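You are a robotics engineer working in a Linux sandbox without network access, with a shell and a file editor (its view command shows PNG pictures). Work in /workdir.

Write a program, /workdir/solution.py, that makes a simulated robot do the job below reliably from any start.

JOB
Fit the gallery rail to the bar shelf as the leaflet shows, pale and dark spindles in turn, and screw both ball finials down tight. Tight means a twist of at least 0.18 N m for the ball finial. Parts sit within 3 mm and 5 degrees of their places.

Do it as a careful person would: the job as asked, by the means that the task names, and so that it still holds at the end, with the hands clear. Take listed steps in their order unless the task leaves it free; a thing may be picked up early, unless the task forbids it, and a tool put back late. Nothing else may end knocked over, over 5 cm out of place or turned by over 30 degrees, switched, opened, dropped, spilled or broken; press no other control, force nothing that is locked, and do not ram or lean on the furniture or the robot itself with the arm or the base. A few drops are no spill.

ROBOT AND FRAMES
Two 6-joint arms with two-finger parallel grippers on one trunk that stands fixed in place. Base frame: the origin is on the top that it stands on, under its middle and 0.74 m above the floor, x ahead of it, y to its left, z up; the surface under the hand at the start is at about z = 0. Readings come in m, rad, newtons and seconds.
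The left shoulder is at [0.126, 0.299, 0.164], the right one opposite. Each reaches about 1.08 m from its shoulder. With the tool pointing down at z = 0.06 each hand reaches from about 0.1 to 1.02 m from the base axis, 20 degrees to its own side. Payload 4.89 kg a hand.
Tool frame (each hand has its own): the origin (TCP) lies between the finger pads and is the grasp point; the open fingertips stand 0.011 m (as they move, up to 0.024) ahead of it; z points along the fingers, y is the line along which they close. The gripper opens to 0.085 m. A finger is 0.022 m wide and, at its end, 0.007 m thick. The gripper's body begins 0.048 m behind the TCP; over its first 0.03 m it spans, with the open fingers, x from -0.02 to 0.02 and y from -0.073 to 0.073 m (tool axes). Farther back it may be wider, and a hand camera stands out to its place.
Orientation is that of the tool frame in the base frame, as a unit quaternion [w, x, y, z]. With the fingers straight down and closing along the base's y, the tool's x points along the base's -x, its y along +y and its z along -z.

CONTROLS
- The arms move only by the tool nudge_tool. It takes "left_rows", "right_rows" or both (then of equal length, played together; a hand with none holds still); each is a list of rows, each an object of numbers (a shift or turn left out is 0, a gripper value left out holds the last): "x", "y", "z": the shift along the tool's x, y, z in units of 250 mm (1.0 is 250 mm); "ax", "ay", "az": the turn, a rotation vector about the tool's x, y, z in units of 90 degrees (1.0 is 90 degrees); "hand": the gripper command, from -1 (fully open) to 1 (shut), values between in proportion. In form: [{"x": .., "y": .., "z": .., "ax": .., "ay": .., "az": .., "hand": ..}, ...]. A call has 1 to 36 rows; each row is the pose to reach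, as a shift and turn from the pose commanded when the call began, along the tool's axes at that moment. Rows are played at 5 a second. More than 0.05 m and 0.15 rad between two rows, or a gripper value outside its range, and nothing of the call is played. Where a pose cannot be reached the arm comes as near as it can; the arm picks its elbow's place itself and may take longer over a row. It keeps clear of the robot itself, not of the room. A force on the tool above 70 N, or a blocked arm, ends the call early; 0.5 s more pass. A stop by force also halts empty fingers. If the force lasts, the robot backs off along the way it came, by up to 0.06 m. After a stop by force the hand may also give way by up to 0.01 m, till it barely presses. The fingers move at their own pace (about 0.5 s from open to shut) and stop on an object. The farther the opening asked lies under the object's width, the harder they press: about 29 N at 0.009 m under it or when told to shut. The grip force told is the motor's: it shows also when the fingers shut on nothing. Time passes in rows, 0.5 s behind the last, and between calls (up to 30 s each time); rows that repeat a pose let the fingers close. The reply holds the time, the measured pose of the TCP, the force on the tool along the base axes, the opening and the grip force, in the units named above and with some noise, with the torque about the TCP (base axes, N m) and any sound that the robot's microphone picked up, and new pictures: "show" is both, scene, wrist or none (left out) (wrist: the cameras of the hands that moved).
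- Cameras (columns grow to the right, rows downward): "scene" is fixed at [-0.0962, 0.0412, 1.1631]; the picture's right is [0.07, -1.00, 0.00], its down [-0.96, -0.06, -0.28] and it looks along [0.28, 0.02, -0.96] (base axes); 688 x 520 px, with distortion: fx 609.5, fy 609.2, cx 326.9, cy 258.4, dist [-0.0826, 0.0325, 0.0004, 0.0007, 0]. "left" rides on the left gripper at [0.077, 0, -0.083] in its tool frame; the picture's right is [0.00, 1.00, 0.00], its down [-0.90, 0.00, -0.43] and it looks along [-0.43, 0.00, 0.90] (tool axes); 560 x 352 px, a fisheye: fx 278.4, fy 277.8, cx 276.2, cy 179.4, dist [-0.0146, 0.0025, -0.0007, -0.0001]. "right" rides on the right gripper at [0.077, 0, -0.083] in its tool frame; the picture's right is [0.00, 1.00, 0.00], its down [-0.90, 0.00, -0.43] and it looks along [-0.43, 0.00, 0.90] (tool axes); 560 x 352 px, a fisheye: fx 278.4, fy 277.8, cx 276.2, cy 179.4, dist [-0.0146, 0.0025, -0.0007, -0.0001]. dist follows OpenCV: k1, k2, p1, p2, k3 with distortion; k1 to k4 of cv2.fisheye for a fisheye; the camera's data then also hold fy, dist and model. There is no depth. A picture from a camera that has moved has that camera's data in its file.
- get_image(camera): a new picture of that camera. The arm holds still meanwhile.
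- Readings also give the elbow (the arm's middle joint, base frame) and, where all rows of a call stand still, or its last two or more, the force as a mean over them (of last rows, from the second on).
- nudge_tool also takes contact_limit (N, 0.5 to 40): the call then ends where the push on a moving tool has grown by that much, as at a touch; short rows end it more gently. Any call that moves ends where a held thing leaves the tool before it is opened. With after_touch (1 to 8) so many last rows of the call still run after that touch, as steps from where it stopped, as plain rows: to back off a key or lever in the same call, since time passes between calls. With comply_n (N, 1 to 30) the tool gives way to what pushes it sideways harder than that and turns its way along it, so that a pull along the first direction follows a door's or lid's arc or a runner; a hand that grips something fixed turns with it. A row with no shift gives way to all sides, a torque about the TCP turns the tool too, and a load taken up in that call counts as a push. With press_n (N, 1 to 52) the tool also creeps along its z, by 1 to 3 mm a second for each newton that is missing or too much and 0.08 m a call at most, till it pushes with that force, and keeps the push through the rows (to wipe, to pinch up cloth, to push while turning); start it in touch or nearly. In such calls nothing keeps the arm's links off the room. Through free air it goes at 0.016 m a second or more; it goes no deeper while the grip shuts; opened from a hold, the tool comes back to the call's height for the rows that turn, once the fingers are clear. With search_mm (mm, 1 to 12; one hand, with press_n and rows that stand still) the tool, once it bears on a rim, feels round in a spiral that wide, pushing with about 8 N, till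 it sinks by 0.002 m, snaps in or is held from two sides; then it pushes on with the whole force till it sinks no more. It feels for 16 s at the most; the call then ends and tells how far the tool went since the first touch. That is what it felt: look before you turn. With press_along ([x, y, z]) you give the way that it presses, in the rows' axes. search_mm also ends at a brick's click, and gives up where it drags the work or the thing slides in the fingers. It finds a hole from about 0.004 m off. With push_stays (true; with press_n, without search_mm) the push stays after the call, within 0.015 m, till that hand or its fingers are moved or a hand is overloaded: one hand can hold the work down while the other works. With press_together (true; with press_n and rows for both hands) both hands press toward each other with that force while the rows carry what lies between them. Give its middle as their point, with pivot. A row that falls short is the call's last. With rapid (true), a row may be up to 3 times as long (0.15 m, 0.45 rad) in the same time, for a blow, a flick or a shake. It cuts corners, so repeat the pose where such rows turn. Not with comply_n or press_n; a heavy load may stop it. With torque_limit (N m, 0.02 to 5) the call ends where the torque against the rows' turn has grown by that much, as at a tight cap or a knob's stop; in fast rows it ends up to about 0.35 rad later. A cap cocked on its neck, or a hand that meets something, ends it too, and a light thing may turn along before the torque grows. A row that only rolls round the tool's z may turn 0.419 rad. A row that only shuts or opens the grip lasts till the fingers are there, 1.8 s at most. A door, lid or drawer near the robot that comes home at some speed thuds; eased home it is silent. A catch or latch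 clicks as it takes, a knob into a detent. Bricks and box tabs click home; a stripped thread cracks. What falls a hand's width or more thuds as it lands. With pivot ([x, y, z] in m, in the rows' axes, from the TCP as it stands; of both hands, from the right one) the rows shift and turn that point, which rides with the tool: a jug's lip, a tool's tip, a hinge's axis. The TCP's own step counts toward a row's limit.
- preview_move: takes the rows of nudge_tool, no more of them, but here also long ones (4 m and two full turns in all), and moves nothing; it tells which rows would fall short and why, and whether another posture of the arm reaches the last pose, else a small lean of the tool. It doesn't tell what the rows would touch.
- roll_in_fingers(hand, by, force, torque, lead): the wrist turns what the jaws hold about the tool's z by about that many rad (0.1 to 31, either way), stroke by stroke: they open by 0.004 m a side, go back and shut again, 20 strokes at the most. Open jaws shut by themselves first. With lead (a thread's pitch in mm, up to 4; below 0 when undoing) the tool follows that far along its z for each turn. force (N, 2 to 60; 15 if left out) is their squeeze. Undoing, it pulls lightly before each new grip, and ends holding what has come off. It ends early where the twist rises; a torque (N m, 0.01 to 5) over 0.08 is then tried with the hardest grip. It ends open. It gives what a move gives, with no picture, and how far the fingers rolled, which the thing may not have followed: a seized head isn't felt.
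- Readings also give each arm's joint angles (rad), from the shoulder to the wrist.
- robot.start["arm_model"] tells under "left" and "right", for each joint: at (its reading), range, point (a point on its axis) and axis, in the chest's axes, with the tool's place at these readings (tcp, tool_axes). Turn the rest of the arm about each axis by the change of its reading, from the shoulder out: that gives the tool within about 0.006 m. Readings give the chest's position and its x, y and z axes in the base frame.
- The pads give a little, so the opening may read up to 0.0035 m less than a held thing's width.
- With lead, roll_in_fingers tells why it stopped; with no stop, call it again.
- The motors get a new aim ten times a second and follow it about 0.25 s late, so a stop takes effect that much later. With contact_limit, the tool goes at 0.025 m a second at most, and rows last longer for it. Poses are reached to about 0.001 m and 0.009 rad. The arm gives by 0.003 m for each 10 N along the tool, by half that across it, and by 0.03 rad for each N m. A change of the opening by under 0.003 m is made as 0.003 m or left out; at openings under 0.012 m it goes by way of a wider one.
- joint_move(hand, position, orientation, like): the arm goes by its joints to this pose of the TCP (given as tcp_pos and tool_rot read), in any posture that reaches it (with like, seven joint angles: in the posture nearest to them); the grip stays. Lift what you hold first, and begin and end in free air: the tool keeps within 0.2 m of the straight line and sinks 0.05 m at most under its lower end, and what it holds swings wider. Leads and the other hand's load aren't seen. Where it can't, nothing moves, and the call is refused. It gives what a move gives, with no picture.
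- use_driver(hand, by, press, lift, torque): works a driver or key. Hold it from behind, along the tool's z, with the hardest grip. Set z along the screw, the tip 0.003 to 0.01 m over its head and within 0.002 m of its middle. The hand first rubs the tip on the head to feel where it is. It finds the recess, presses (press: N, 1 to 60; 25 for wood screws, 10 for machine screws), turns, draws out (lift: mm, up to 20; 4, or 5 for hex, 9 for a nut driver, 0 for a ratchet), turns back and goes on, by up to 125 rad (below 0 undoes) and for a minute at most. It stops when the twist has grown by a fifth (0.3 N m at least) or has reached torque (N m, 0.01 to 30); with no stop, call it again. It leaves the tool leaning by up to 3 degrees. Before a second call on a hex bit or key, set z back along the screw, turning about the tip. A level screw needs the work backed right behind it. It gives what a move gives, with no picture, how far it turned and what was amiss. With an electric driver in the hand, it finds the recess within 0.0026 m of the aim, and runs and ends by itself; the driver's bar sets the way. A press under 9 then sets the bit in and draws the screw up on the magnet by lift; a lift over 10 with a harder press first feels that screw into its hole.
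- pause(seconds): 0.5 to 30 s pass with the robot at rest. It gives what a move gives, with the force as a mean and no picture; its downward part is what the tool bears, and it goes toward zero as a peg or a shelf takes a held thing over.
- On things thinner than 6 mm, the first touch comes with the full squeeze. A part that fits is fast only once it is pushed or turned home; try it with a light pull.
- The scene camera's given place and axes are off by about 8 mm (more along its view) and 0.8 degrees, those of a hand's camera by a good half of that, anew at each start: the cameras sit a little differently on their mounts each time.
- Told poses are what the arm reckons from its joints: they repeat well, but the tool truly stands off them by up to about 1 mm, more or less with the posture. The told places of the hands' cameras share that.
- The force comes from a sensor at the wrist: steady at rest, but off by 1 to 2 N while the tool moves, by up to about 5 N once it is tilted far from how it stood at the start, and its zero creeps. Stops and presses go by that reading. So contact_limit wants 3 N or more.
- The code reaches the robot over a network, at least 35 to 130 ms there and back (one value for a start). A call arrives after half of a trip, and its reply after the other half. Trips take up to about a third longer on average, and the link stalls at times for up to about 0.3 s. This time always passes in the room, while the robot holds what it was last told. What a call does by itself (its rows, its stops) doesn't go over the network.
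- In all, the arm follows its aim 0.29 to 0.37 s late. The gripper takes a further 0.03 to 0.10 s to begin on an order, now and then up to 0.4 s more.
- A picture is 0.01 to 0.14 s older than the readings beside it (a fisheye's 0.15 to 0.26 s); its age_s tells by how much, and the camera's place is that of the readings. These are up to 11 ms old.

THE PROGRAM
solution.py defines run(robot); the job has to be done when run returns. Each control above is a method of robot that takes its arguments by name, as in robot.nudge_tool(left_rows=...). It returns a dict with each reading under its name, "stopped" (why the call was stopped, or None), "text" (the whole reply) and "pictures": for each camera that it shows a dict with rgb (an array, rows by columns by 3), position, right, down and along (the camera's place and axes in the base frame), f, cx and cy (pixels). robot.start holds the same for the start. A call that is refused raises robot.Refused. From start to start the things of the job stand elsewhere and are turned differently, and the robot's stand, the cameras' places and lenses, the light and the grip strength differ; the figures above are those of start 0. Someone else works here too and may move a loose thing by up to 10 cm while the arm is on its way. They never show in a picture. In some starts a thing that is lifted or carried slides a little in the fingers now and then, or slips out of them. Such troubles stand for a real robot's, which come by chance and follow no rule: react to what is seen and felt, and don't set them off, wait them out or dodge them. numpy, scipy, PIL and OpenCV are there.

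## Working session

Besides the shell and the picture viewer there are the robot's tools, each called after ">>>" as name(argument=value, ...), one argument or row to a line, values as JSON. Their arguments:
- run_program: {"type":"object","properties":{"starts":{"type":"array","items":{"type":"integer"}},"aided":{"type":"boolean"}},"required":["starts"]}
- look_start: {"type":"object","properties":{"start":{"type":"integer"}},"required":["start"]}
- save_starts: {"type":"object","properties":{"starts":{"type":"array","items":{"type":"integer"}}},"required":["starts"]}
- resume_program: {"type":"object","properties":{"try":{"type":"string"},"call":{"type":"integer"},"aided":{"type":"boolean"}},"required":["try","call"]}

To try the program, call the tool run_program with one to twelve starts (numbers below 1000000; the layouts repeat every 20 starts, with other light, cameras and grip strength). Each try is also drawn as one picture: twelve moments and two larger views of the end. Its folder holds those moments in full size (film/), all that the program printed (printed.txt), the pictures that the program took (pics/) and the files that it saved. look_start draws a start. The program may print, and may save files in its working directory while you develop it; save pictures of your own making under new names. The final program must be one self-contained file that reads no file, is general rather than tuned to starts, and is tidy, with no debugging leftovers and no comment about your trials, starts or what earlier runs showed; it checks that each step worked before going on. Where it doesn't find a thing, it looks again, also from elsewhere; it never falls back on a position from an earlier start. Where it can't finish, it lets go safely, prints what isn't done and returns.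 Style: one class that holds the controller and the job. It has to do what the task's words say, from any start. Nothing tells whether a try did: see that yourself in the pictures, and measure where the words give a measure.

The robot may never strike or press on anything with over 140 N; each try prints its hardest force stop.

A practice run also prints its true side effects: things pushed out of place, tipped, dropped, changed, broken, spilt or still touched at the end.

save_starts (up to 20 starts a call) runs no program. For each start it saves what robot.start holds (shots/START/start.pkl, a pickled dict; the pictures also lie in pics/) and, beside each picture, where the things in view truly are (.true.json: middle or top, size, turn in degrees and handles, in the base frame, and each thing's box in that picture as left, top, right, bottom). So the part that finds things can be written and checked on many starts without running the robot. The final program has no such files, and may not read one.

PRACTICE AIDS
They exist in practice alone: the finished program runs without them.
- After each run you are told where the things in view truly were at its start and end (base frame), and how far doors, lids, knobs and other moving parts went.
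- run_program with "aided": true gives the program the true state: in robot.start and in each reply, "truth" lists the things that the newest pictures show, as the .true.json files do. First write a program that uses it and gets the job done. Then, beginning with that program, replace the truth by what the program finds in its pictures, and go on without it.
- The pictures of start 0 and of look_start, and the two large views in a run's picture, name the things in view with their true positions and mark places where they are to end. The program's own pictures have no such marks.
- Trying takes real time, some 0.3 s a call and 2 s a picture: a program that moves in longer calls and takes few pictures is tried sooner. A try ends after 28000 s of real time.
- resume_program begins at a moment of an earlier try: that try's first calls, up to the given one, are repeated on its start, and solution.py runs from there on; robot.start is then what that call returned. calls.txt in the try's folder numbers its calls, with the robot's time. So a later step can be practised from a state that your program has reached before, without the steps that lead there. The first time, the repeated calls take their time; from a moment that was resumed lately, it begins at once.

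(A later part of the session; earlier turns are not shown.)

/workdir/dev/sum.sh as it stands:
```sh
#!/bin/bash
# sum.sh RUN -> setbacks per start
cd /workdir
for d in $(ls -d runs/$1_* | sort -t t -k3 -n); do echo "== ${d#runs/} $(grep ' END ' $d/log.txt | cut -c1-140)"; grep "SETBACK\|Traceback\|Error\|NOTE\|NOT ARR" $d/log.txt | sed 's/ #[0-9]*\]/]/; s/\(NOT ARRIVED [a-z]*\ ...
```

>>> run_program(
  starts=[511,602],
  aided=true,
)

```text
start 511: the program ran to its end; ended at 1951 s after 618 calls; force stops 0; side effects: none; picture: runs/037_start511/film.png
truly, at the start (base frame, m): bar shelf middle [0.199, 0.089, 0.06], turned -94.0 degrees; pale spindle middle [0.192, 0.497, 0.053], turned -87.0 degrees; dark spindle middle [0.252, 0.5, 0.053], turned -87.0 degrees; pale spindle middle [0.195, 0.447, 0.053], turned -87.0 degrees; dark spindle middle [0.255, 0.45, 0.053], turned -87.0 degrees; pale spindle middle [0.198, 0.397, 0.053], turned -87.0 degrees; dark spindle middle [0.258, 0.4, 0.053], turned -87.0 degrees; pale spindle middle [0.201, 0.347, 0.053], turned -87.0 degrees; end post middle [0.252, -0.213, 0.039], turned 73.0 degrees; end post middle [0.206, -0.279, 0.039], turned -112.0 degrees; hand rail middle [0.351, 0.382, 0.021], turned -93.0 degrees; ball finial middle [0.15, -0.148, 0.015], turned 118.0 degrees; ball finial middle [0.14, -0.233, 0.017], turned 161.0 degrees; spindle block middle [0.227, 0.424, 0.011], turned -87.0 degrees; rail rest middle [0.351, 0.382, 0.007], turned -93.0 degrees; gallery rail leaflet middle [0.503, -0.287, 0.133], turned -89.0 degrees
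truly, at the end (base frame, m): bar shelf middle [0.197, 0.089, 0.06], turned -94.0 degrees; pale spindle middle [0.145, 0.134, 0.066], turned -12.0 degrees; dark spindle middle [0.148, 0.176, 0.066], turned 125.0 degrees; pale spindle middle [0.151, 0.218, 0.066], turned -154.0 degrees; dark spindle middle [0.142, 0.093, 0.066], turned -150.0 degrees; pale spindle middle [0.139, 0.05, 0.066], turned -4.0 degrees; dark spindle middle [0.137, 0.009, 0.066], turned 79.0 degrees; pale spindle middle [0.134, -0.033, 0.066], turned -12.0 degrees; end post middle [0.131, -0.075, 0.064], turned 155.0 degrees; end post middle [0.154, 0.261, 0.064], turned 98.0 degrees; hand rail middle [0.142, 0.092, 0.101], turned -94.0 degrees; ball finial middle [0.154, 0.26, 0.125], turned -110.0 degrees; ball finial middle [0.131, -0.075, 0.125], turned -153.0 degrees

start 602: the program ran to its end; ended at 1543 s after 463 calls; force stops 0; side effects: none; picture: runs/037_start602/film.png
truly, at the start (base frame, m): bar shelf middle [0.182, 0.046, 0.06], turned -93.0 degrees; dark spindle middle [0.269, 0.449, 0.053], turned -93.0 degrees; pale spindle middle [0.206, 0.403, 0.053], turned -93.0 degrees; dark spindle middle [0.266, 0.399, 0.053], turned -93.0 degrees; pale spindle middle [0.203, 0.353, 0.053], turned -93.0 degrees; dark spindle middle [0.263, 0.349, 0.053], turned -93.0 degrees; pale spindle middle [0.2, 0.303, 0.053], turned -93.0 degrees; end post middle [0.317, -0.32, 0.011], turned -98.0 degrees; end post middle [0.147, -0.319, 0.03], turned -116.0 degrees; hand rail middle [0.354, 0.383, 0.021], turned -90.0 degrees; ball finial middle [0.147, -0.173, 0.013], turned 118.0 degrees; ball finial middle [0.243, -0.174, 0.017], turned 107.0 degrees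; rail rest middle [0.354, 0.383, 0.007], turned -90.0 degrees; gallery rail leaflet middle [0.508, -0.335, 0.133], turned -94.0 degrees; spindle block middle [0.235, 0.376, 0.011], turned -93.0 degrees
truly, at the end (base frame, m): bar shelf middle [0.181, 0.049, 0.06], turned -93.0 degrees; pale spindle middle [0.132, 0.177, 0.066], turned -94.0 degrees; dark spindle middle [0.13, 0.135, 0.066], turned -139.0 degrees; pale spindle middle [0.127, 0.094, 0.066], turned -4.0 degrees; dark spindle middle [0.125, 0.051, 0.066], turned 11.0 degrees; pale spindle middle [0.124, 0.009, 0.066], turned -49.0 degrees; dark spindle middle [0.122, -0.033, 0.066], turned -94.0 degrees; pale spindle middle [0.119, -0.074, 0.066], turned -4.0 degrees; end post middle [0.134, 0.219, 0.064], turned -78.0 degrees; end post middle [0.117, -0.116, 0.064], turned -88.0 degrees; hand rail middle [0.126, 0.052, 0.101], turned -93.0 degrees; ball finial middle [0.134, 0.219, 0.125], turned 161.0 degrees; ball finial middle [0.117, -0.116, 0.125], turned 82.0 degrees
```

```bash
cd /workdir; dev/sum.sh 037 170; grep -c leant runs/037*/allcalls.txt; grep -n "calibrated\|to bench\|sweep" runs/037*/log.txt | cut -c1-190
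```

```text
== 037_start511 [618 1951 #155] END [('p', 2, True), ('p', 2, True), ('d', 3, True), ('e', 3, True), ('b', 2, np.True_), ('b', 4, np.True_)]
  109 SETBACK the right arm was stopped on its way: stopped in row 6 (right hand): the held thing left the tool; the commanded pose is now the measured one 
  201 SETBACK the spindle did not find its hole x2
  304 SETBACK the right arm was stopped on its way: stopped in row 14 (right hand): the held thing left the tool; the commanded pose is now the measured one 
  446 NOTE right hand out of reach, approached as far as the arm can: row 11 (row 11: the arm would meet the robot's body x2
  447 SETBACK the fingers stopped 4 mm short of the end post 
  458 SETBACK the fingers stopped 5 mm short of the end post 
== 037_start602 [463 1543 #125] END [('e', 2, True), ('b', 2, np.True_), ('b', 6, np.True_)]
  392 SETBACK the fingers stopped 6 mm short of the ball finial 
runs/037_start511/allcalls.txt:0
runs/037_start602/allcalls.txt:0
runs/037_start511/log.txt:1:[16 64 #5] calibrated left 0.9981 [ -2.2  -1.5 -10.6  -1.5  -3.4  -5.7   3.4  -2.3  -0.9   4.5  -0.5] [0.1 0.1 0. ]
runs/037_start511/log.txt:7:[37 130 #14] calibrated right 1.0 [-0.4  0.6 -3.1  0.9  4.1 -1.6 -0.1  2.3 -0.1  5.6 -0.3] [0.1 0.1 0. ]
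runs/037_start511/log.txt:335:[555 1612 #142] move left lean 90 open 45 cost 1.6/6.4 to bench [400. 100.  13.] t81
runs/037_start511/log.txt:341:[572 1662 #146] move left lean -45 open 45 cost 0.7/3.1 to bench [440. 140.  17.] t0
runs/037_start602/log.txt:1:[17 64 #5] calibrated left 1.0 [ 1.6  1.2 -1.8  0.   2.5  1.7 -1.2  2.5  0.1 -1.  -0.3] [0.1 0.  0. ]
runs/037_start602/log.txt:8:[38 128 #14] calibrated right 0.9962 [-0.6  1.1  9.6  4.   1.3  2.1 -1.5  2.1  0.4  0.5 -0.1] [0.1 0.  0. ]
runs/037_start602/log.txt:153:[265 692 #75] move left lean -55 open 40 cost 1.6/4.1 to bench [420.  80.  30.] t0
runs/037_start602/log.txt:212:[376 1134 #106] sweep left [-89.8   5.5   0. ] 0.3 [   0.    0. -100.]
runs/037_start602/log.txt:215:[387 1166 #109] move left lean -45 open 37 cost 2.5/4.7 to bench [400. 100.  17.] t0
runs/037_start602/log.txt:220:[402 1226 #113] sweep left [-32.8 -30.8   0. ] 1.6 [-43.9  46.9 -76.6]
runs/037_start602/log.txt:223:[415 1266 #116] move left lean -35 open 37 cost 2.4/4.4 to bench [400. 100.  17.] t0
```

```bash
cd /workdir && ls runs | tail -8 && wc -l src/*.py
```

```text
036_start607
036_start609
036_start612
036_start614
036_start616
036_start617
037_start511
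037_start602
   108 src/00_head.py
    91 src/10_geom.py
    82 src/12_fit.py
   323 src/14_parts.py
   406 src/20_class.py
   156 src/30_shelf.py
   150 src/40_find.py
   300 src/50_move.py
   339 src/60_fit.py
  1955 total
```

```bash
cd /workdir && cat dev/final.py && cat dev/mk.sh && cat dev/sum.sh
```

```text
# builds the tidy program: src without the dev notes, plus run()
import re, glob, ast, sys
text = ''.join(open(f).read() for f in sorted(glob.glob('/workdir/src/[0-8]*.py')))
lines = [l for l in text.split('\n') if not re.match(r'\s*self\.note\(', l)]
text = '\n'.join(lines).rstrip('\n') + '\n\n\ndef run(robot):\n    GalleryRailFitter(robot).do_job()\n'
assert 'self.note' not in text and 'self.describe' not in text and 'self.said' not in text
tree = ast.parse(text)
defs = [n.name for n in ast.walk(tree) if isinstance(n, ast.FunctionDef)]
consts = [t.id for n in tree.body if isinstance(n, ast.Assign) for tt in n.targets for t in ast.walk(tt) if isinstance(t, ast.Name)]
imports = [a.asname or a.name for n in tree.body if isinstance(n, (ast.Import, ast.ImportFrom)) for a in n.names]
print('unused:', [d for d in defs + consts + imports if len(re.findall(r'\b%s\b' % d, text)) < 2])
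for n in ast.walk(tree):
    if isinstance(n, ast.FunctionDef):
        names = [x for x in ast.walk(n) if isinstance(x, ast.Name)]
        loads = {x.id for x in names if isinstance(x.ctx, ast.Load)}
        dead = {x.id for x in names if isinstance(x.ctx, ast.Store)} | {a.arg for a in n.args.args}
        dead -= loads | {'_', 'self'}
        if dead: print('dead in', n.name, dead)
print('long:', [(i + 1, len(l)) for i, l in enumerate(text.split('\n')) if len(l) > 120])
open(sys.argv[1] if len(sys.argv) > 1 else '/workdir/dev/final_build.py', 'w').write(text)
print(len(text.split('\n')), 'lines')
#!/bin/bash
# mk.sh experiment.py -> solution.py (dev build);  lib.py = importable copy
cd /workdir; cat src/[0-8]*.py > dev/lib.py; cat dev/lib.py dev/dbg.py $(for f in "$@"; do echo dev/$f; done) > solution.py
#!/bin/bash
# sum.sh RUN -> setbacks per start
cd /workdir
for d in $(ls -d runs/$1_* | sort -t t -k3 -n); do echo "== ${d#runs/} $(grep ' END ' $d/log.txt | cut -c1-140)"; grep "SETBACK\|Traceback\|Error\|NOTE\|NOT ARR" $d/log.txt | sed 's/ #[0-9]*\]/]/; s/\(NOT ARRIVED [a-z]*\).*/\1/; s/^\[\([0-9]*\) [0-9]*\]/\1/' | cut -c1-${2:-120} | awk '{k=$0; sub(/^[0-9]* /,"",k); if(!(k in n)){o[++m]=k; f[k]=$1} n[k]++} END{for(i=1;i<=m;i++) print "  " f[o[i]], o[i], (n[o[i]]>1 ? "x" n[o[i]] : "")}'; done
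```

```bash
cd /workdir && python dev/final.py && sed -n 1,610p dev/final_build.py | cut -c1-130 | head -c 29500
```

```text
unused: ['run', '__init__']
long: []
1940 lines
"""Fits the gallery rail to the bar shelf: spindles, end posts, hand rail, ball finials.

Everything is found with the two hand cameras, which are first calibrated on the shelf's row of holes.
Lengths are in metres, angles in radians, places in the base frame.
"""
from contextlib import suppress
from functools import cache
from itertools import combinations, product
from types import SimpleNamespace

import cv2
import numpy as np
from scipy.ndimage import minimum_filter1d
from scipy.optimize import least_squares
from scipy.spatial import cKDTree
from scipy.spatial.transform import Rotation


class Item(SimpleNamespace):
    """A plain record that equals itself alone."""
    __eq__, __ne__, __hash__ = object.__eq__, object.__ne__, object.__hash__


class Setback(Exception):
    """A step that did not work out as things stood."""


# A fit to pictures that show too little ends in a ValueError.
TROUBLES = (Setback, ValueError)

X, Y, Z = np.eye(3)
DEG = np.pi / 180

# The robot.
SIDE = {'left': 1, 'right': -1}
OTHER = {'left': 'right', 'right': 'left'}
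UPPER_ARM, FOREARM, WRIST_SHIFT, WRIST_LINK, TOOL_LENGTH = 0.425, 0.392, 0.134, 0.1, 0.242
LINK_BULGES = (0.0, 0.026, 0.008, 0.03, 0.0, 0.004, 0.0)
JOINT_LOW = np.array([-0.9, -1.3, 0.3, -1.0, 0.4, -2.95])
JOINT_HIGH = np.array([2.2, 1.7, 2.8, 4.6, 2.74, 2.95])
JOINT_COST = np.array([2.0, 2.0, 1.5, 1.0, 1.0, 0.8])
PARKED = np.array([1.05, -0.1, 0.4, 0.3, 1.571, 0.0])
FULL_OPENING, AMPLE_ROOM = 0.085, 0.018
POOR_WAY = 2.6

# The kit.
SHELF_TOP, HOLE_INSET = 0.034, 0.025
PITCH, HOLE_RADIUS = 0.042, 0.004
STUD_AT, STUD_TOP, STUD_RADIUS = 0.168, 0.119, 0.003
TENON, RAIL_TOP = 0.01, 0.074
TIGHT, JUST_TIGHT = 0.27, 0.22
LEAFLET_LEAN = 21 * DEG

# Turned parts have their axis along z: cylinders as (from, to, radius) up from the foot, balls as (height, radius).
# Boxes have their length along x. A part is pinched at the first of its `grips`, given from its middle, where it is
# `width` across, with the fingertips `depth` beyond that point; it comes to its seat from `rise` above. The other
# grips serve to fetch a lying part out of a tight place.
SPINDLE = dict(length=0.083, width=0.0145, grips=(0.024, -0.0095, -0.0285), depth=0.021, rise=0.04, balls=[],
               cylinders=np.array([(0, 83, 3.7), (10, 16, 8.5), (10, 70, 5.6), (21, 47, 7), (25, 39, 8.7),
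                                   (61, 70, 7)]) / 1000)
PALE = Item(name='pale spindle', material='pale', **SPINDLE)
DARK = Item(name='dark spindle', material='dark', **SPINDLE)
POST = Item(name='end post', material='wood', length=0.06, width=0.022, grips=(0.019, 0.0), depth=0.018,
            rise=0.11, balls=[], cylinders=np.array([(0, 14, 11), (0, 60, 10), (46, 60, 11)]) / 1000)
FINIAL = Item(name='ball finial', material='brass', length=0.034, width=0.027, grips=(0.0035,), depth=0.011, rise=0.035,
              balls=[(0.0205, 0.0135)], cylinders=np.array([(0, 14, 10)]) / 1000)
RAIL = Item(name='hand rail', material='wood', length=0.38, width=0.024, grips=(0.0,), depth=0.007, rise=0.055,
            half=np.array([0.19, 0.012, 0.007]))
RAIL_ON_EDGE = Item(name='hand rail', material='wood', length=0.38, width=0.014, grips=(0.007,), depth=0.005,
                    rise=0.055, half=np.array([0.19, 0.007, 0.012]))
SHELF = Item(name='bar shelf', material='wood', length=0.39, half=np.array([0.195, 0.08, 0.017]))

# The leaflet's steps: each part, its place along the row of holes, and the height of its middle over the shelf.
STEPS = ([(PALE, k * PITCH, 0.0315) for k in (-3, -1, 1, 3)] + [(DARK, k * PITCH, 0.0315) for k in (-2, 0, 2)]
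         + [(POST, k * STUD_AT, 0.03) for k in (-1, 1)] + [(RAIL, 0, 0.067)]
         + [(FINIAL, k * STUD_AT, 0.091) for k in (-1, 1)])

# The clear middle of the bench, and the corners of the space in which parts are carried.
OPEN_BENCH = np.array([0.4, 0.1, 0.0])
CARRY_WITHIN = np.array([(0.14, -0.33, 0.0), (0.52, 0.42, 0.21)])

# The bench in stretches: the hand that pictures each, its middle, half its width, and the camera's places.
STRETCHES = [
    ('left', (0.23, -0.28), 0.22, [(0.23, -0.2, 0.33), (0.33, -0.08, 0.3), (0.16, -0.08, 0.28)]),
    ('right', (0.32, 0.38), 0.22, [(0.24, 0.27, 0.3), (0.42, 0.38, 0.27), (0.36, 0.22, 0.31), (0.27, 0.33, 0.28)]),
    ('right', (0.15, 0.04), 0.24, [(0.14, 0.12, 0.33), (0.2, -0.04, 0.33), (0.3, 0.06, 0.3)]),
    ('right', (0.46, 0.14), 0.22, [(0.46, 0.22, 0.33), (0.42, 0.04, 0.35), (0.33, 0.14, 0.3)]),
    ('right', (0.5, 0.42), 0.2, [(0.42, 0.38, 0.27), (0.5, 0.28, 0.3), (0.36, 0.25, 0.3)]),
]

# Colours as log(red / green), log(green / blue) and log(green), less those of the shelf's wood:
# material, mean, spread, and how closely the first two go together.
COLOURS = [
    ('table', (-0.035, -0.19, -0.5), (0.025, 0.035, 0.45), 0.5),
    ('table', (-0.012, -0.17, -1.15), (0.028, 0.045, 0.35), 0.85),
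    ('wood', (0.03, 0.0, -0.25), (0.035, 0.06, 0.5), 0.8),
    ('pale', (-0.15, -0.2, -0.45), (0.025, 0.035, 0.4), 0.7),
    ('dark', (0.03, -0.18, -1.45), (0.065, 0.06, 0.28), 0.8),
    ('dark', (0.045, -0.195, -1.0), (0.045, 0.06, 0.3), 0.9),
    ('dark', (-0.11, -0.3, -0.85), (0.035, 0.035, 0.35), 0.7),
    ('grey', (-0.275, -0.37, -0.1), (0.025, 0.03, 0.45), 0.4),
    ('black', (-0.27, -0.39, -1.4), (0.05, 0.06, 0.4), 0.4),
    ('black', (-0.14, -0.3, -1.75), (0.05, 0.055, 0.25), 0.7),
    ('mat', (-0.475, -0.26, -0.5), (0.04, 0.04, 0.5), 0.0),
    ('cloth', (-0.085, 0.47, -0.1), (0.018, 0.13, 0.35), 0.4),
    ('brass', (0.02, 0.45, -0.5), (0.045, 0.13, 0.4), 0.5),
    ('brass', (-0.14, 0.2, 0.3), (0.06, 0.11, 0.25), 0.85),
]

# ---------------------------------------------------------------- geometry

def unit(v):
    v = np.asarray(v, float)
    return v / np.maximum(np.linalg.norm(v, axis=-1, keepdims=True), 1e-12)


def turn(rotvec):
    return Rotation.from_rotvec(rotvec).as_matrix()


def turn_of(matrix):
    return Rotation.from_matrix(matrix).as_rotvec()


def heading(angle):
    return np.array([np.cos(angle), np.sin(angle), 0.0])


def frame(z, x):
    """Axes (as columns) with this z, and x as near to the given one as it can be."""
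    z = unit(z)
    x = unit(x - z * (x * z).sum(-1, keepdims=True))
    return np.stack([x, np.cross(z, x), z], -1)


def box(centre, axes, size):
    return Item(centre=np.asarray(centre, float), axes=axes, half=np.asarray(size) / 2, radius=0.0)


def rod(a, b, radius):
    """A rod with round ends, as a box of no width with a radius."""
    a, b = np.asarray(a, float), np.asarray(b, float)
    along = b - a + 1e-9 * Z
    return Item(centre=(a + b) / 2, axes=frame(along, np.array([0.6, 0.7, 0.1])),
                half=Z * np.linalg.norm(along) / 2, radius=radius)


def distance_to(solid, points):
    over = np.abs((points - solid.centre) @ solid.axes) - solid.half
    x, y, z = np.moveaxis(over, -1, 0)
    outside = np.sqrt(np.maximum(x, 0) ** 2 + np.maximum(y, 0) ** 2 + np.maximum(z, 0) ** 2)
    return outside + np.minimum(np.maximum(np.maximum(x, y), z), 0) - solid.radius


def finger_reach(opening):
    """How far the fingertips stand ahead of the TCP."""
    return np.sqrt(0.057 ** 2 - (opening / 2 - 0.006) ** 2) - 0.0328


@cache
def hand_balls(opening):
    """The fingers, then the gripper's body and its camera, as rows of (x, y, z, radius) in the tool frame."""
    tip, half = finger_reach(opening), opening / 2
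    fingers, body = [], [(0.085, 0, -0.095, 0.028), (0.05, 0, -0.115, 0.022)]
    for s in (1, -1):
        fingers += [(x, s * (half + 0.0035), tip - back, 0.0035)
                    for x in (-0.0078, 0, 0.0078) for back in (0.003, 0.01, 0.018, 0.026)]
        fingers += [(x, s * (half + 0.009), tip - back, 0.008) for x in (-0.005, 0.005) for back in (0.028, 0.04)]
        knuckle, root = np.array([half + 0.011, tip - 0.048]), np.array([0.047 + 0.3 * half, -0.058])
        for t in (0, 0.5, 1):
            y, z = knuckle + t * (root - knuckle)
            body += [(x, s * y, z, 0.012) for x in (-0.007, 0.007)]
        body += [(0, s * 0.042, -0.075, 0.022), (0, s * 0.015, -0.068, 0.021)]
    body += [(0, 0, z, 0.04) for z in (-0.095, -0.12, -0.145)]
    return np.array(fingers), np.array(body)


# ---------------------------------------------------------------- pictures

def project(view, points):
    """Pixels (column, row) of points in a fisheye picture."""
    c = (np.asarray(points) - view.eye) @ view.axes
    r = np.hypot(c[..., 0], c[..., 1]) + 1e-12
    t = np.arctan2(r, c[..., 2])
    bent = t * (1 + np.polyval(np.append(view.dist[::-1], 0), np.minimum(t * t, 2)))
    return c[..., :2] * (bent / r)[..., None] * view.focus + view.middle


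def sample(image, pixels, how=cv2.INTER_LINEAR):
    """An image's values at pixels of any shape; zero outside the image."""
    flat = pixels.reshape(-1, 2).astype(np.float32)
    grid = np.vstack([flat, np.zeros((-len(flat) % 256 or 256, 2), np.float32)]).reshape(-1, 256, 2)
    values = cv2.remap(image, grid, None, how).reshape((-1,) + image.shape[2:])
    return values[:len(flat)].reshape(pixels.shape[:-1] + image.shape[2:])


def level_grid(xs, ys, z, step):
    x, y = np.meshgrid(np.arange(*xs, step), np.arange(*ys, step), indexing='ij')
    return np.stack([x, y, np.full_like(x, z)], -1)


def patches(view, grid):
    """The picture laid out on a grid of points, and where it has anything to show."""
    pixels = project(view, grid)
    return sample(view.rgb, pixels), sample(view.free, pixels) > 0.99


def ring(radius, count):
    angles = np.arange(count) * 2 * np.pi / count
    return radius * np.column_stack([np.cos(angles), np.sin(angles), np.zeros(count)])


def dark_spots(view, grid, radius):
    """Where a level grid of 1 mm shows holes: spots much darker than all of a ring round them."""
    rgb, seen = patches(view, grid)
    red = cv2.GaussianBlur(rgb[..., 0], (0, 0), 1.2) + 4
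    size = round(radius * 1000)
    rim = cv2.circle(np.zeros((2 * size + 1,) * 2, np.uint8), (size, size), size, 1)
    depth = cv2.GaussianBlur(np.maximum(1 - red / cv2.erode(red * seen + 1, rim), 0), (0, 0), 1)
    return grid[(depth > 0.25) & (depth == cv2.dilate(depth, np.ones((11, 11))))]


def rows_of_holes(spots, count):
    """(middle, direction) of each straight row of so many spots, one pitch apart."""
    rows, tree = [], cKDTree(spots)
    for a, b in combinations(spots, 2):
        if abs(np.linalg.norm(b - a) / (PITCH * (count - 1)) - 1) < 0.05:
            misses, nearest = tree.query(np.linspace(a, b, count))
            if misses.max() < 0.003:
                rows.append((spots[nearest].mean(0), unit(b - a)))
    return rows


def edge_marks(view, points, outward, reach, strength):
    """Looks across a level outline for its edge: the pixels found, the ways looked, and how clear each edge is."""
    pixels = project(view, points)
    across = unit(project(view, points + 1e-4 * np.cross(Z, outward)) - pixels) @ np.array([[0, 1], [-1, 0]])
    steps = np.arange(-reach - 1.5, reach + 1.6, 0.5)
    lines = pixels[:, None] + across[:, None] * steps[:, None]
    colours = sample(view.rgb, lines)
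    score = strength(colours[:, :-4], colours[:, 4:])
    steps = steps[2:-2]
    best = np.argmax(score[:, 1:-1] * (1 - 0.3 * (steps[1:-1] / reach) ** 2), 1) + 1
    before, peak, after = (score[np.arange(len(score)), best + k] for k in (-1, 0, 1))
    shift = steps[best] + np.clip(0.25 * (before - after) / np.minimum(before - 2 * peak + after, -1e-6), -0.5, 0.5)
    seen = sample(view.free, lines).min(1) > 0.99
    return pixels + across * shift[:, None], across, np.clip(peak, 0, 1) * seen


def fit_outline(views, outline, spread, reaches, strength, start=None):
    """Fits parameters, each zero within its spread, so that outline(parameters, view) lies on the pictures' edges.

    The outline gives the view to use, points, their outward directions and weights. Returns the parameters and the
    share of the outline that lies on a clear edge.
    """
    found = np.zeros(len(spread)) if start is None else start / spread
    for reach in reaches:
        marks = []
        for view in views:
            view, points, outward, weights = outline(found * spread, view)
            pixels, across, clear = edge_marks(view, points, outward, reach, strength)
            marks.append((pixels, across, clear * weights, weights * (sample(view.free, pixels) > 0.99)))

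        def misses(scaled):
            outlines = (outline(scaled * spread, view) for view in views)
            return np.concatenate([((project(view, points) - pixels) * across).sum(1)
                                   for (view, points, *_), (pixels, across, *_) in zip(outlines, marks)])

        clear = np.concatenate([mark[2] for mark in marks])
        for _ in range(3):
            miss = misses(found)
            slopes = np.column_stack([misses(found + 1e-3 * step) - miss for step in np.eye(len(found))]) / 1e-3
            weights = clear / (1 + (miss / max(reach / 3, 0.6)) ** 2)
            found = found - np.linalg.solve(slopes.T @ (slopes * weights[:, None]) + np.eye(len(found)),
                                            slopes.T @ (miss * weights) + found)
    on_edge = np.minimum(2 * clear, 1) * (np.abs(misses(found)) < 1)
    return found * spread, on_edge.sum() / max(sum(mark[3].sum() for mark in marks), 1)


def darker_inside(inner, outer):
    return 2 * (outer[..., 0] - inner[..., 0]) / (outer[..., 0].max(1, keepdims=True) + 10)


def materials(rgb, wood):
    """For each material, how likely each pixel is to show it."""
    smooth = cv2.GaussianBlur(rgb, (0, 0), 0.6) + 6
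    red, green, blue = np.moveaxis(np.log(smooth / (wood + 6).astype(np.float32)), -1, 0)
    grain = (1.2 / smooth[..., 1]) ** 2
    odds = {'other': np.full_like(green, 1.0)}
    for name, mean, spread, together in COLOURS:
        a, b, c = red - green - mean[0], green - blue - mean[1], green - mean[2]
        aa, bb, ab = spread[0] ** 2 + grain, spread[1] ** 2 + grain, together * spread[0] * spread[1]
        size = aa * bb - ab ** 2
        far = (a * a * bb - 2 * a * b * ab + b * b * aa) / size + (c / spread[2]) ** 2
        odds[name] = odds.get(name, 0) + (1 + far / 8) ** -5.5 / (np.sqrt(size) * spread[2])
    total = sum(odds.values())
    return {name: value / total for name, value in odds.items()}


def part_at(kind, middle, axes):
    return Item(kind=kind, middle=middle, axes=axes)


def upright(axis):
    """Axes for a turned part with this axis."""
    return frame(axis, np.array([0.6, 0.7, 0.1]))


def tilt_of(axes):
    return np.arccos(np.clip(axes[2, 2], -1, 1))


def inside(kind, middles, axes, eye, sight):
    """How far each line of sight passes inside a part's outline, for rows of its middles and axes."""
    if hasattr(kind, 'half'):
        local = sight @ axes
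        moment = np.abs(np.cross(np.einsum('ni,nij->nj', eye - middles, axes)[:, None], local))
        span = np.abs(local) @ np.abs(np.cross(np.eye(3), kind.half))
        return ((span - moment) / np.sqrt(np.maximum(1 - local ** 2, 1e-6))).min(-1)
    to, axes, sight = (np.float32(v) for v in (middles - axes[..., 2] * kind.length / 2 - eye, axes[..., 2], sight))
    cosine, reach = axes @ sight.T, to @ sight.T
    sine = np.sqrt(np.maximum(1 - cosine ** 2, 1e-5))
    along = (reach * cosine - (to * axes).sum(1)[:, None]) / sine
    across = np.sqrt(np.maximum((to ** 2).sum(1)[:, None] - reach ** 2 - along ** 2, 0))
    depth = np.full_like(across, -1)
    for low, high, radius in kind.cylinders.tolist():
        cap = np.abs(cosine) * np.sqrt(np.maximum(radius ** 2 - across ** 2, 0))
        past = np.maximum(low * sine - along, along - high * sine)
        depth = np.maximum(depth, np.minimum(radius - across, cap - past))
    for height, radius in kind.balls:
        depth = np.maximum(depth, radius - np.hypot(across, along - height * sine))
    return depth


def inside_part(part, eye, sight):
    return inside(part.kind, part.middle[None], part.axes[None], eye, sight)[0]


def lowest(kind, axes):
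    """How far a part with these axes reaches below its middle."""
    if hasattr(kind, 'half'):
        return np.abs(axes[..., 2, :]) @ kind.half
    up, level = axes[..., 2, 2], np.hypot(axes[..., 0, 2], axes[..., 1, 2])
    drops = [radius * level - (height - kind.length / 2) * up for *ends, radius in kind.cylinders for height in ends]
    return np.max(drops + [radius - (height - kind.length / 2) * up for height, radius in kind.balls], 0)


def evidence(view, part, margin, step, known, anyhow=False):
    """Lines of sight, this far apart, in and round a part's outline: how much each shows its material, and counts.

    Known parts that hide it, or that are of the same material, say nothing. With anyhow, it may be turned any way.
    """
    to, radius = part.middle - view.eye, part.kind.length * 0.6 + margin
    offsets = level_grid((-radius, radius), (-radius, radius), 0, step).reshape(-1, 3)
    sight = unit(to + offsets[np.linalg.norm(offsets, axis=1) < radius] @ frame(to, view.axes[:, 0]).T)
    if not anyhow:
        sight = sight[inside_part(part, view.eye, sight) > -margin]
    pixels = project(view, view.eye + sight)
    share, counts = sample(view.shares[part.kind.material], pixels), sample(view.free, pixels) > 0.99
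    for other in known:
        hides = other.kind is not SHELF and np.linalg.norm(other.middle - view.eye) < np.linalg.norm(to)
        mute = (hides & (share < 0.5)) | ((other.kind.material == part.kind.material) & (share > 0.3))
        if np.any(mute):
            counts &= ~(mute & (inside_part(other, view.eye, sight) > -0.0012))
    return Item(eye=view.eye, sight=sight[counts], share=share[counts], step=step)


def soft(depth, blur):
    return 0.5 + 0.5 * np.tanh(depth / blur)


def settle(part, samples, blurs, free=(1,) * 6):
    """Moves a part till its outline covers what the pictures show of its material.

    Free tells which of the shifts along its axes and the turns about them may change.
    """
    kind, middle, axes = part.kind, part.middle, part.axes
    levers = np.array([0.012, 0.19, 0.19]) if kind is RAIL else np.full(3, kind.length / 2)
    probes = np.vstack([np.zeros(6), np.diag(free)]) * 1e-4
    swings = turn(probes[:, 3:] / levers)
    for blur in blurs:
        normal, pull = np.eye(6) * 0.5, np.zeros(6)
        for seen in samples:
            cover = soft(inside(kind, middle + probes[:, :3] @ axes.T, axes @ swings, seen.eye, seen.sight), blur)
            slopes = (cover[1:] - cover[0]) * 1e4 * seen.step
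            normal += slopes @ slopes.T
            pull += slopes @ (seen.share - cover[0]) * seen.step * 1000
        step = np.clip(np.linalg.solve(normal, pull), -3, 3) / 1000
        middle, axes = middle + axes @ step[:3], axes @ turn(step[3:] / levers)
    return part_at(kind, middle, axes)


def gain(parts, samples, blur):
    """How well each of these poses of a part explains the pictures: the area of its material covered, less the rest."""
    middles, axes = np.array([part.middle for part in parts]), np.array([part.axes for part in parts])
    return sum(soft(inside(parts[0].kind, middles, axes, seen.eye, seen.sight), blur) @ (2 * seen.share - 1)
               * seen.step ** 2 for seen in samples)


def match(part, samples):
    """The share of a part's outline that its material fills, less what spills over: 1 at best."""
    filled = room = 0
    for seen in samples:
        depth = inside_part(part, seen.eye, seen.sight)
        filled += seen.share[depth > 0.001].sum() - seen.share[(depth < -0.0015) & (depth > -0.005)].sum()
        room += np.sum(depth > 0.001)
    return filled / (room + 100)


def standing(kind, near):
    """Guesses for a turned part that stands close by a point."""
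    span = (-0.3 * kind.length, 0.31 * kind.length)
    feet = np.vstack([level_grid(span, span, height, kind.length / 10).reshape(-1, 3) for height in (0, 0.01)])
    return [part_at(kind, near * [1, 1, 0] + foot + kind.length / 2 * Z, np.eye(3)) for foot in feet]


def any_way_round(kind, near):
    """Guesses for a turned part at a point, pointing all ways."""
    guesses = []
    for tilt, count in ((0, 1), (30, 6), (60, 9), (90, 16), (120, 9), (150, 6), (180, 1)):
        for yaw, slide in product(np.arange(count) * 2 * np.pi / count, (-0.25, 0, 0.25)):
            axes = upright(heading(yaw) * np.sin(tilt * DEG) + Z * np.cos(tilt * DEG))
            middle = near + slide * kind.length * axes[:, 2]
            guesses.append(part_at(kind, np.append(middle[:2], max(middle[2], lowest(kind, axes))), axes))
    return guesses


def fit_part(guesses, views, known):
    """The pose of a part that best explains the pictures, from the best few of some guesses, with its match."""
    kind = guesses[0].kind
    centre = part_at(kind, np.mean([guess.middle for guess in guesses], 0), guesses[0].axes)
    step = np.clip(kind.length / 28, 0.0012, 0.003)
    coarse = [evidence(view, centre, 0.02, step, known, kind is not RAIL) for view in views]
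    tried = []
    for i in np.argsort(-gain(guesses, coarse, 0.002)):
        if len(tried) < 5 and all(guesses[i].axes[:, 2] @ other.axes[:, 2] < 0.85 for other in tried):
            tried.append(guesses[i])
    tried = [settle(part, coarse, [0.003] * 4 + [0.0015] * 4) for part in tried]
    if kind is not RAIL and kind is not POST:
        tried += [settle(part_at(kind, part.middle, part.axes * [1, -1, -1]), coarse, [0.0015] * 4) for part in tried]
    best = tried[np.argmax(gain(tried, coarse, 0.001))]
    fine = [evidence(view, best, 0.008, 0.0015 if kind is RAIL else 0.0008, known) for view in views]
    best = settle(best, fine, [0.001] * 4 + [0.0006] * 4)
    best = squared_up(best, fine)
    best.match = match(best, fine)
    return kind is RAIL and by_its_holes(best, views) or best


def by_its_holes(rail, views):
    """A rail that lies on a broad face, measured by the holes in the upper one; None if they do not show there."""
    along = rail.axes[:, 0]
    axes = frame(np.cross(along, np.cross(Z, along)), along)
    grid = rail.middle + level_grid((-0.24, 0.24), (-0.03, 0.03), RAIL.half[2], 0.001) @ axes.T
    spots = [dark_spots(view, grid, 0.007) for view in views]
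    numbers = [np.round((found - rail.middle) @ along / PITCH) for found in spots]

    def moved(p):
        return part_at(RAIL, rail.middle + axes @ p[:3] / 1000, axes @ turn(np.append(0, p[3:]) / 200))

    def holes(p, view, number):
        part = moved(p)
        return project(view, part.middle + (np.outer(number * PITCH, X) + RAIL.half[2] * Z) @ part.axes.T)

    def misses(p):
        return [holes(p, view, number) - project(view, found) for view, number, found in zip(views, numbers, spots)]

    p = np.zeros(5)
    for loss in ('soft_l1', 'cauchy'):
        p = least_squares(lambda p: np.append(np.vstack(misses(p)), 0.03 * p), p, loss=loss).x
    seen = [number[np.linalg.norm(miss, axis=1) < 1.5] for number, miss in zip(numbers, misses(p))]
    if sum(len(number) > 3 for number in seen) < 2:
        return None
    seen, rail = np.concatenate(seen), moved(p)
    rail.middle += (max(seen.max() - 4, 0) + min(seen.min() + 4, 0)) * PITCH * rail.axes[:, 0]
    rail.match = len(seen) / sum(sample(view.free, holes(p, view, np.arange(-4, 5))).sum() for view in views)
    return rail if rail.match > 0.7 else None


def squared_up(part, samples):
    """A part that nearly stands upright does so exactly, and a rail that nearly lies on a face lies flat on it."""
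    kind, axes = part.kind, part.axes
    if kind is RAIL:
        roll = np.arctan2(axes[2, 1], axes[2, 2])
        quarters = np.round(roll / (np.pi / 2))
        if abs(roll - quarters * np.pi / 2) < 30 * DEG:
            axes = axes @ turn((quarters * np.pi / 2 - roll) * X)
        axes = axes @ turn(-np.pi * (quarters // 2) * X)
        return settle(part_at(kind, part.middle, axes), samples, [0.0006] * 3, (1, 1, 1, 0, 1, 1))
    if axes[2, 2] < (0 if kind is POST else -1 if kind is FINIAL else -0.8):
        axes = axes * [1, -1, -1]
    if tilt_of(axes) < (18 if kind is FINIAL else 8) * DEG:
        axes = np.eye(3)
    return settle(part_at(kind, part.middle, axes), samples, [0.0006] * 3, (1, 1, 1, 0, 0, 0))


def best_patch(level, grid, template, yaws):
    """Where a map on a level grid best shows a pattern, given as weights over (along, across): (score, place, axes)."""
    step = grid[1, 0, 0] - grid[0, 0, 0]
    span = (-step * (0.23 // step), 0.23)
    offsets = level_grid(span, span, 0, step)
    best = (-np.inf,)
    for yaw in yaws:
        axes = turn(yaw * Z)
        weights = np.float32(template(offsets @ axes[:, 0], offsets @ axes[:, 1]))
        weights /= np.where(weights > 0, weights[weights > 0].sum(), -weights[weights < 0].sum())
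        score = cv2.filter2D(np.float32(level), -1, weights, borderType=cv2.BORDER_CONSTANT)
        if score.max() > best[0]:
            best = (score.max(), grid.reshape(-1, 3)[score.argmax()], axes)
    return best


def outlined(half, border=0.012):
    """The pattern of a rectangle against its surroundings."""
    def template(along, across):
        out = np.maximum(np.abs(along) - half[0], np.abs(across) - half[1])
        return (out < 0) * 2.0 - (out < border)
    return template


def solid_of(part):
    if hasattr(part.kind, 'half'):
        return box(part.middle, part.axes, 2 * part.kind.half)
    radius = max([*part.kind.cylinders[:, 2], *(radius for _, radius in part.kind.balls)])
    end = part.axes[:, 2] * (part.kind.length / 2 - radius * 0.7)
    return rod(part.middle - end, part.middle + end, radius)


def balls_of(part):
    """A part as rows of (x, y, z, radius)."""
    solid = solid_of(part)
    long = np.argmax(solid.half)
    radius = solid.radius + np.sort(solid.half)[1]
    stops = np.linspace(-1, 1, int(solid.half[long] / 0.007) + 2) * solid.half[long]
    return np.column_stack([solid.centre + stops[:, None] * solid.axes[:, long], np.full(len(stops), radius)])


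def spins_of(part):
    """All the ways to give the axes of a part as it lies."""
    if hasattr(part.kind, 'half'):
        return [part_at(part.kind, part.middle, part.axes * [k, k, 1]) for k in (1, -1)]
    ends = (1, -1) if part.kind is POST and tilt_of(part.axes) > 45 * DEG else (1,)
    return [part_at(part.kind, part.middle, spun) for end in ends
            for spun in frame(end * part.axes[:, 2], Z + 1e-3 * X) @ turn(np.arange(0, 360, 15)[:, None] * DEG * Z)]


def tool_for(part, hold):
    """The tool's pose with a part in this pose, where hold is the part's pose in the tool frame."""
    axes = part.axes @ hold.axes.T
    return part.middle - axes @ hold.middle, axes


def carried(hold, place, axes):
    return part_at(hold.kind, place + axes @ hold.middle, axes @ hold.axes)


def hold_of(part, place, axes):
    return part_at(part.kind, (part.middle - place) @ axes, axes.T @ part.axes)


def pinched(part, lean, grip, shallow=0.0):
    """How to hold a part with the tool leaning so from its z: deep in the fingers, but with them off its ground.

    Where that leaves only a corner of the pads, the part is kept as far from their side as from their end.
    """
    kind = part.kind
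    axes = (turn(lean * Y) * [-1, 1, -1]).T
    down = -(part.axes @ axes.T)[2]
    depths = np.linspace(1 - shallow, 0.2, 40) * kind.depth
    asides = np.clip(down[0] / 0.3, -1, 1) * np.maximum(0.011 - depths, 0)
    drops = depths * down[2] + 0.011 * abs(down[0]) - asides * down[0] + (kind.width / 2 + 0.012) * abs(down[1])
    best = np.argmax(np.append(drops[:-1] < lowest(kind, part.axes) + grip * part.axes[2, 2] - 0.0024, True))
    pad = np.array([asides[best], 0, finger_reach(kind.width) - depths[best]])
    return part_at(kind, pad - grip * axes[:, 2], axes)


def graspable(part):
    """A part as it is to be gripped: a rail that stands on its narrow side is gripped across its thickness."""
    if part.kind is RAIL and abs(part.axes[2, 1]) > abs(part.axes[2, 2]):
        return part_at(RAIL_ON_EDGE, part.middle, part.axes @ turn(-np.sign(part.axes[2, 1]) * np.pi / 2 * X))
    return part


def resting(kind, spot, how):
    """Poses in which to leave a part at a spot: 1 ready to be fitted, 2 lying, 3 leaning so that it sinks down."""
    if hasattr(kind, 'half'):
        rolls = () if how > 1 else (0,) if kind is RAIL else (-48, 48)
        turns = [frame(Z, Y) @ turn(roll * DEG * X) for roll in rolls]
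    elif how == 1:
        turns = [np.eye(3)] * (kind in (POST, FINIAL))
    else:
        tilt = (55 if how == 3 else 81 if kind is FINIAL else 90) * DEG
        turns = [turn(yaw * DEG * Z) @ turn(tilt * Y) for yaw in (90, 270, 135, 225, 45, 315, 180, 0)]
    return [part_at(kind, np.append(spot[:2], lowest(kind, axes)), axes) for axes in turns]


def slant_cost(axes):
    """What it costs that the tool slants from pointing straight down."""
    slant = np.pi - tilt_of(axes)
    return 0.5 * slant * (1 + slant)


def is_good(move):
    return move is not None and move.take.cost < POOR_WAY


class GalleryRailFitter:
    """The controller and the job.

    One arm works at a time while the other is parked. Each part is found, measured from close by, brought to its seat
    by touch, and then checked in a picture; after a setback the program looks again and goes on from how things stand.
```

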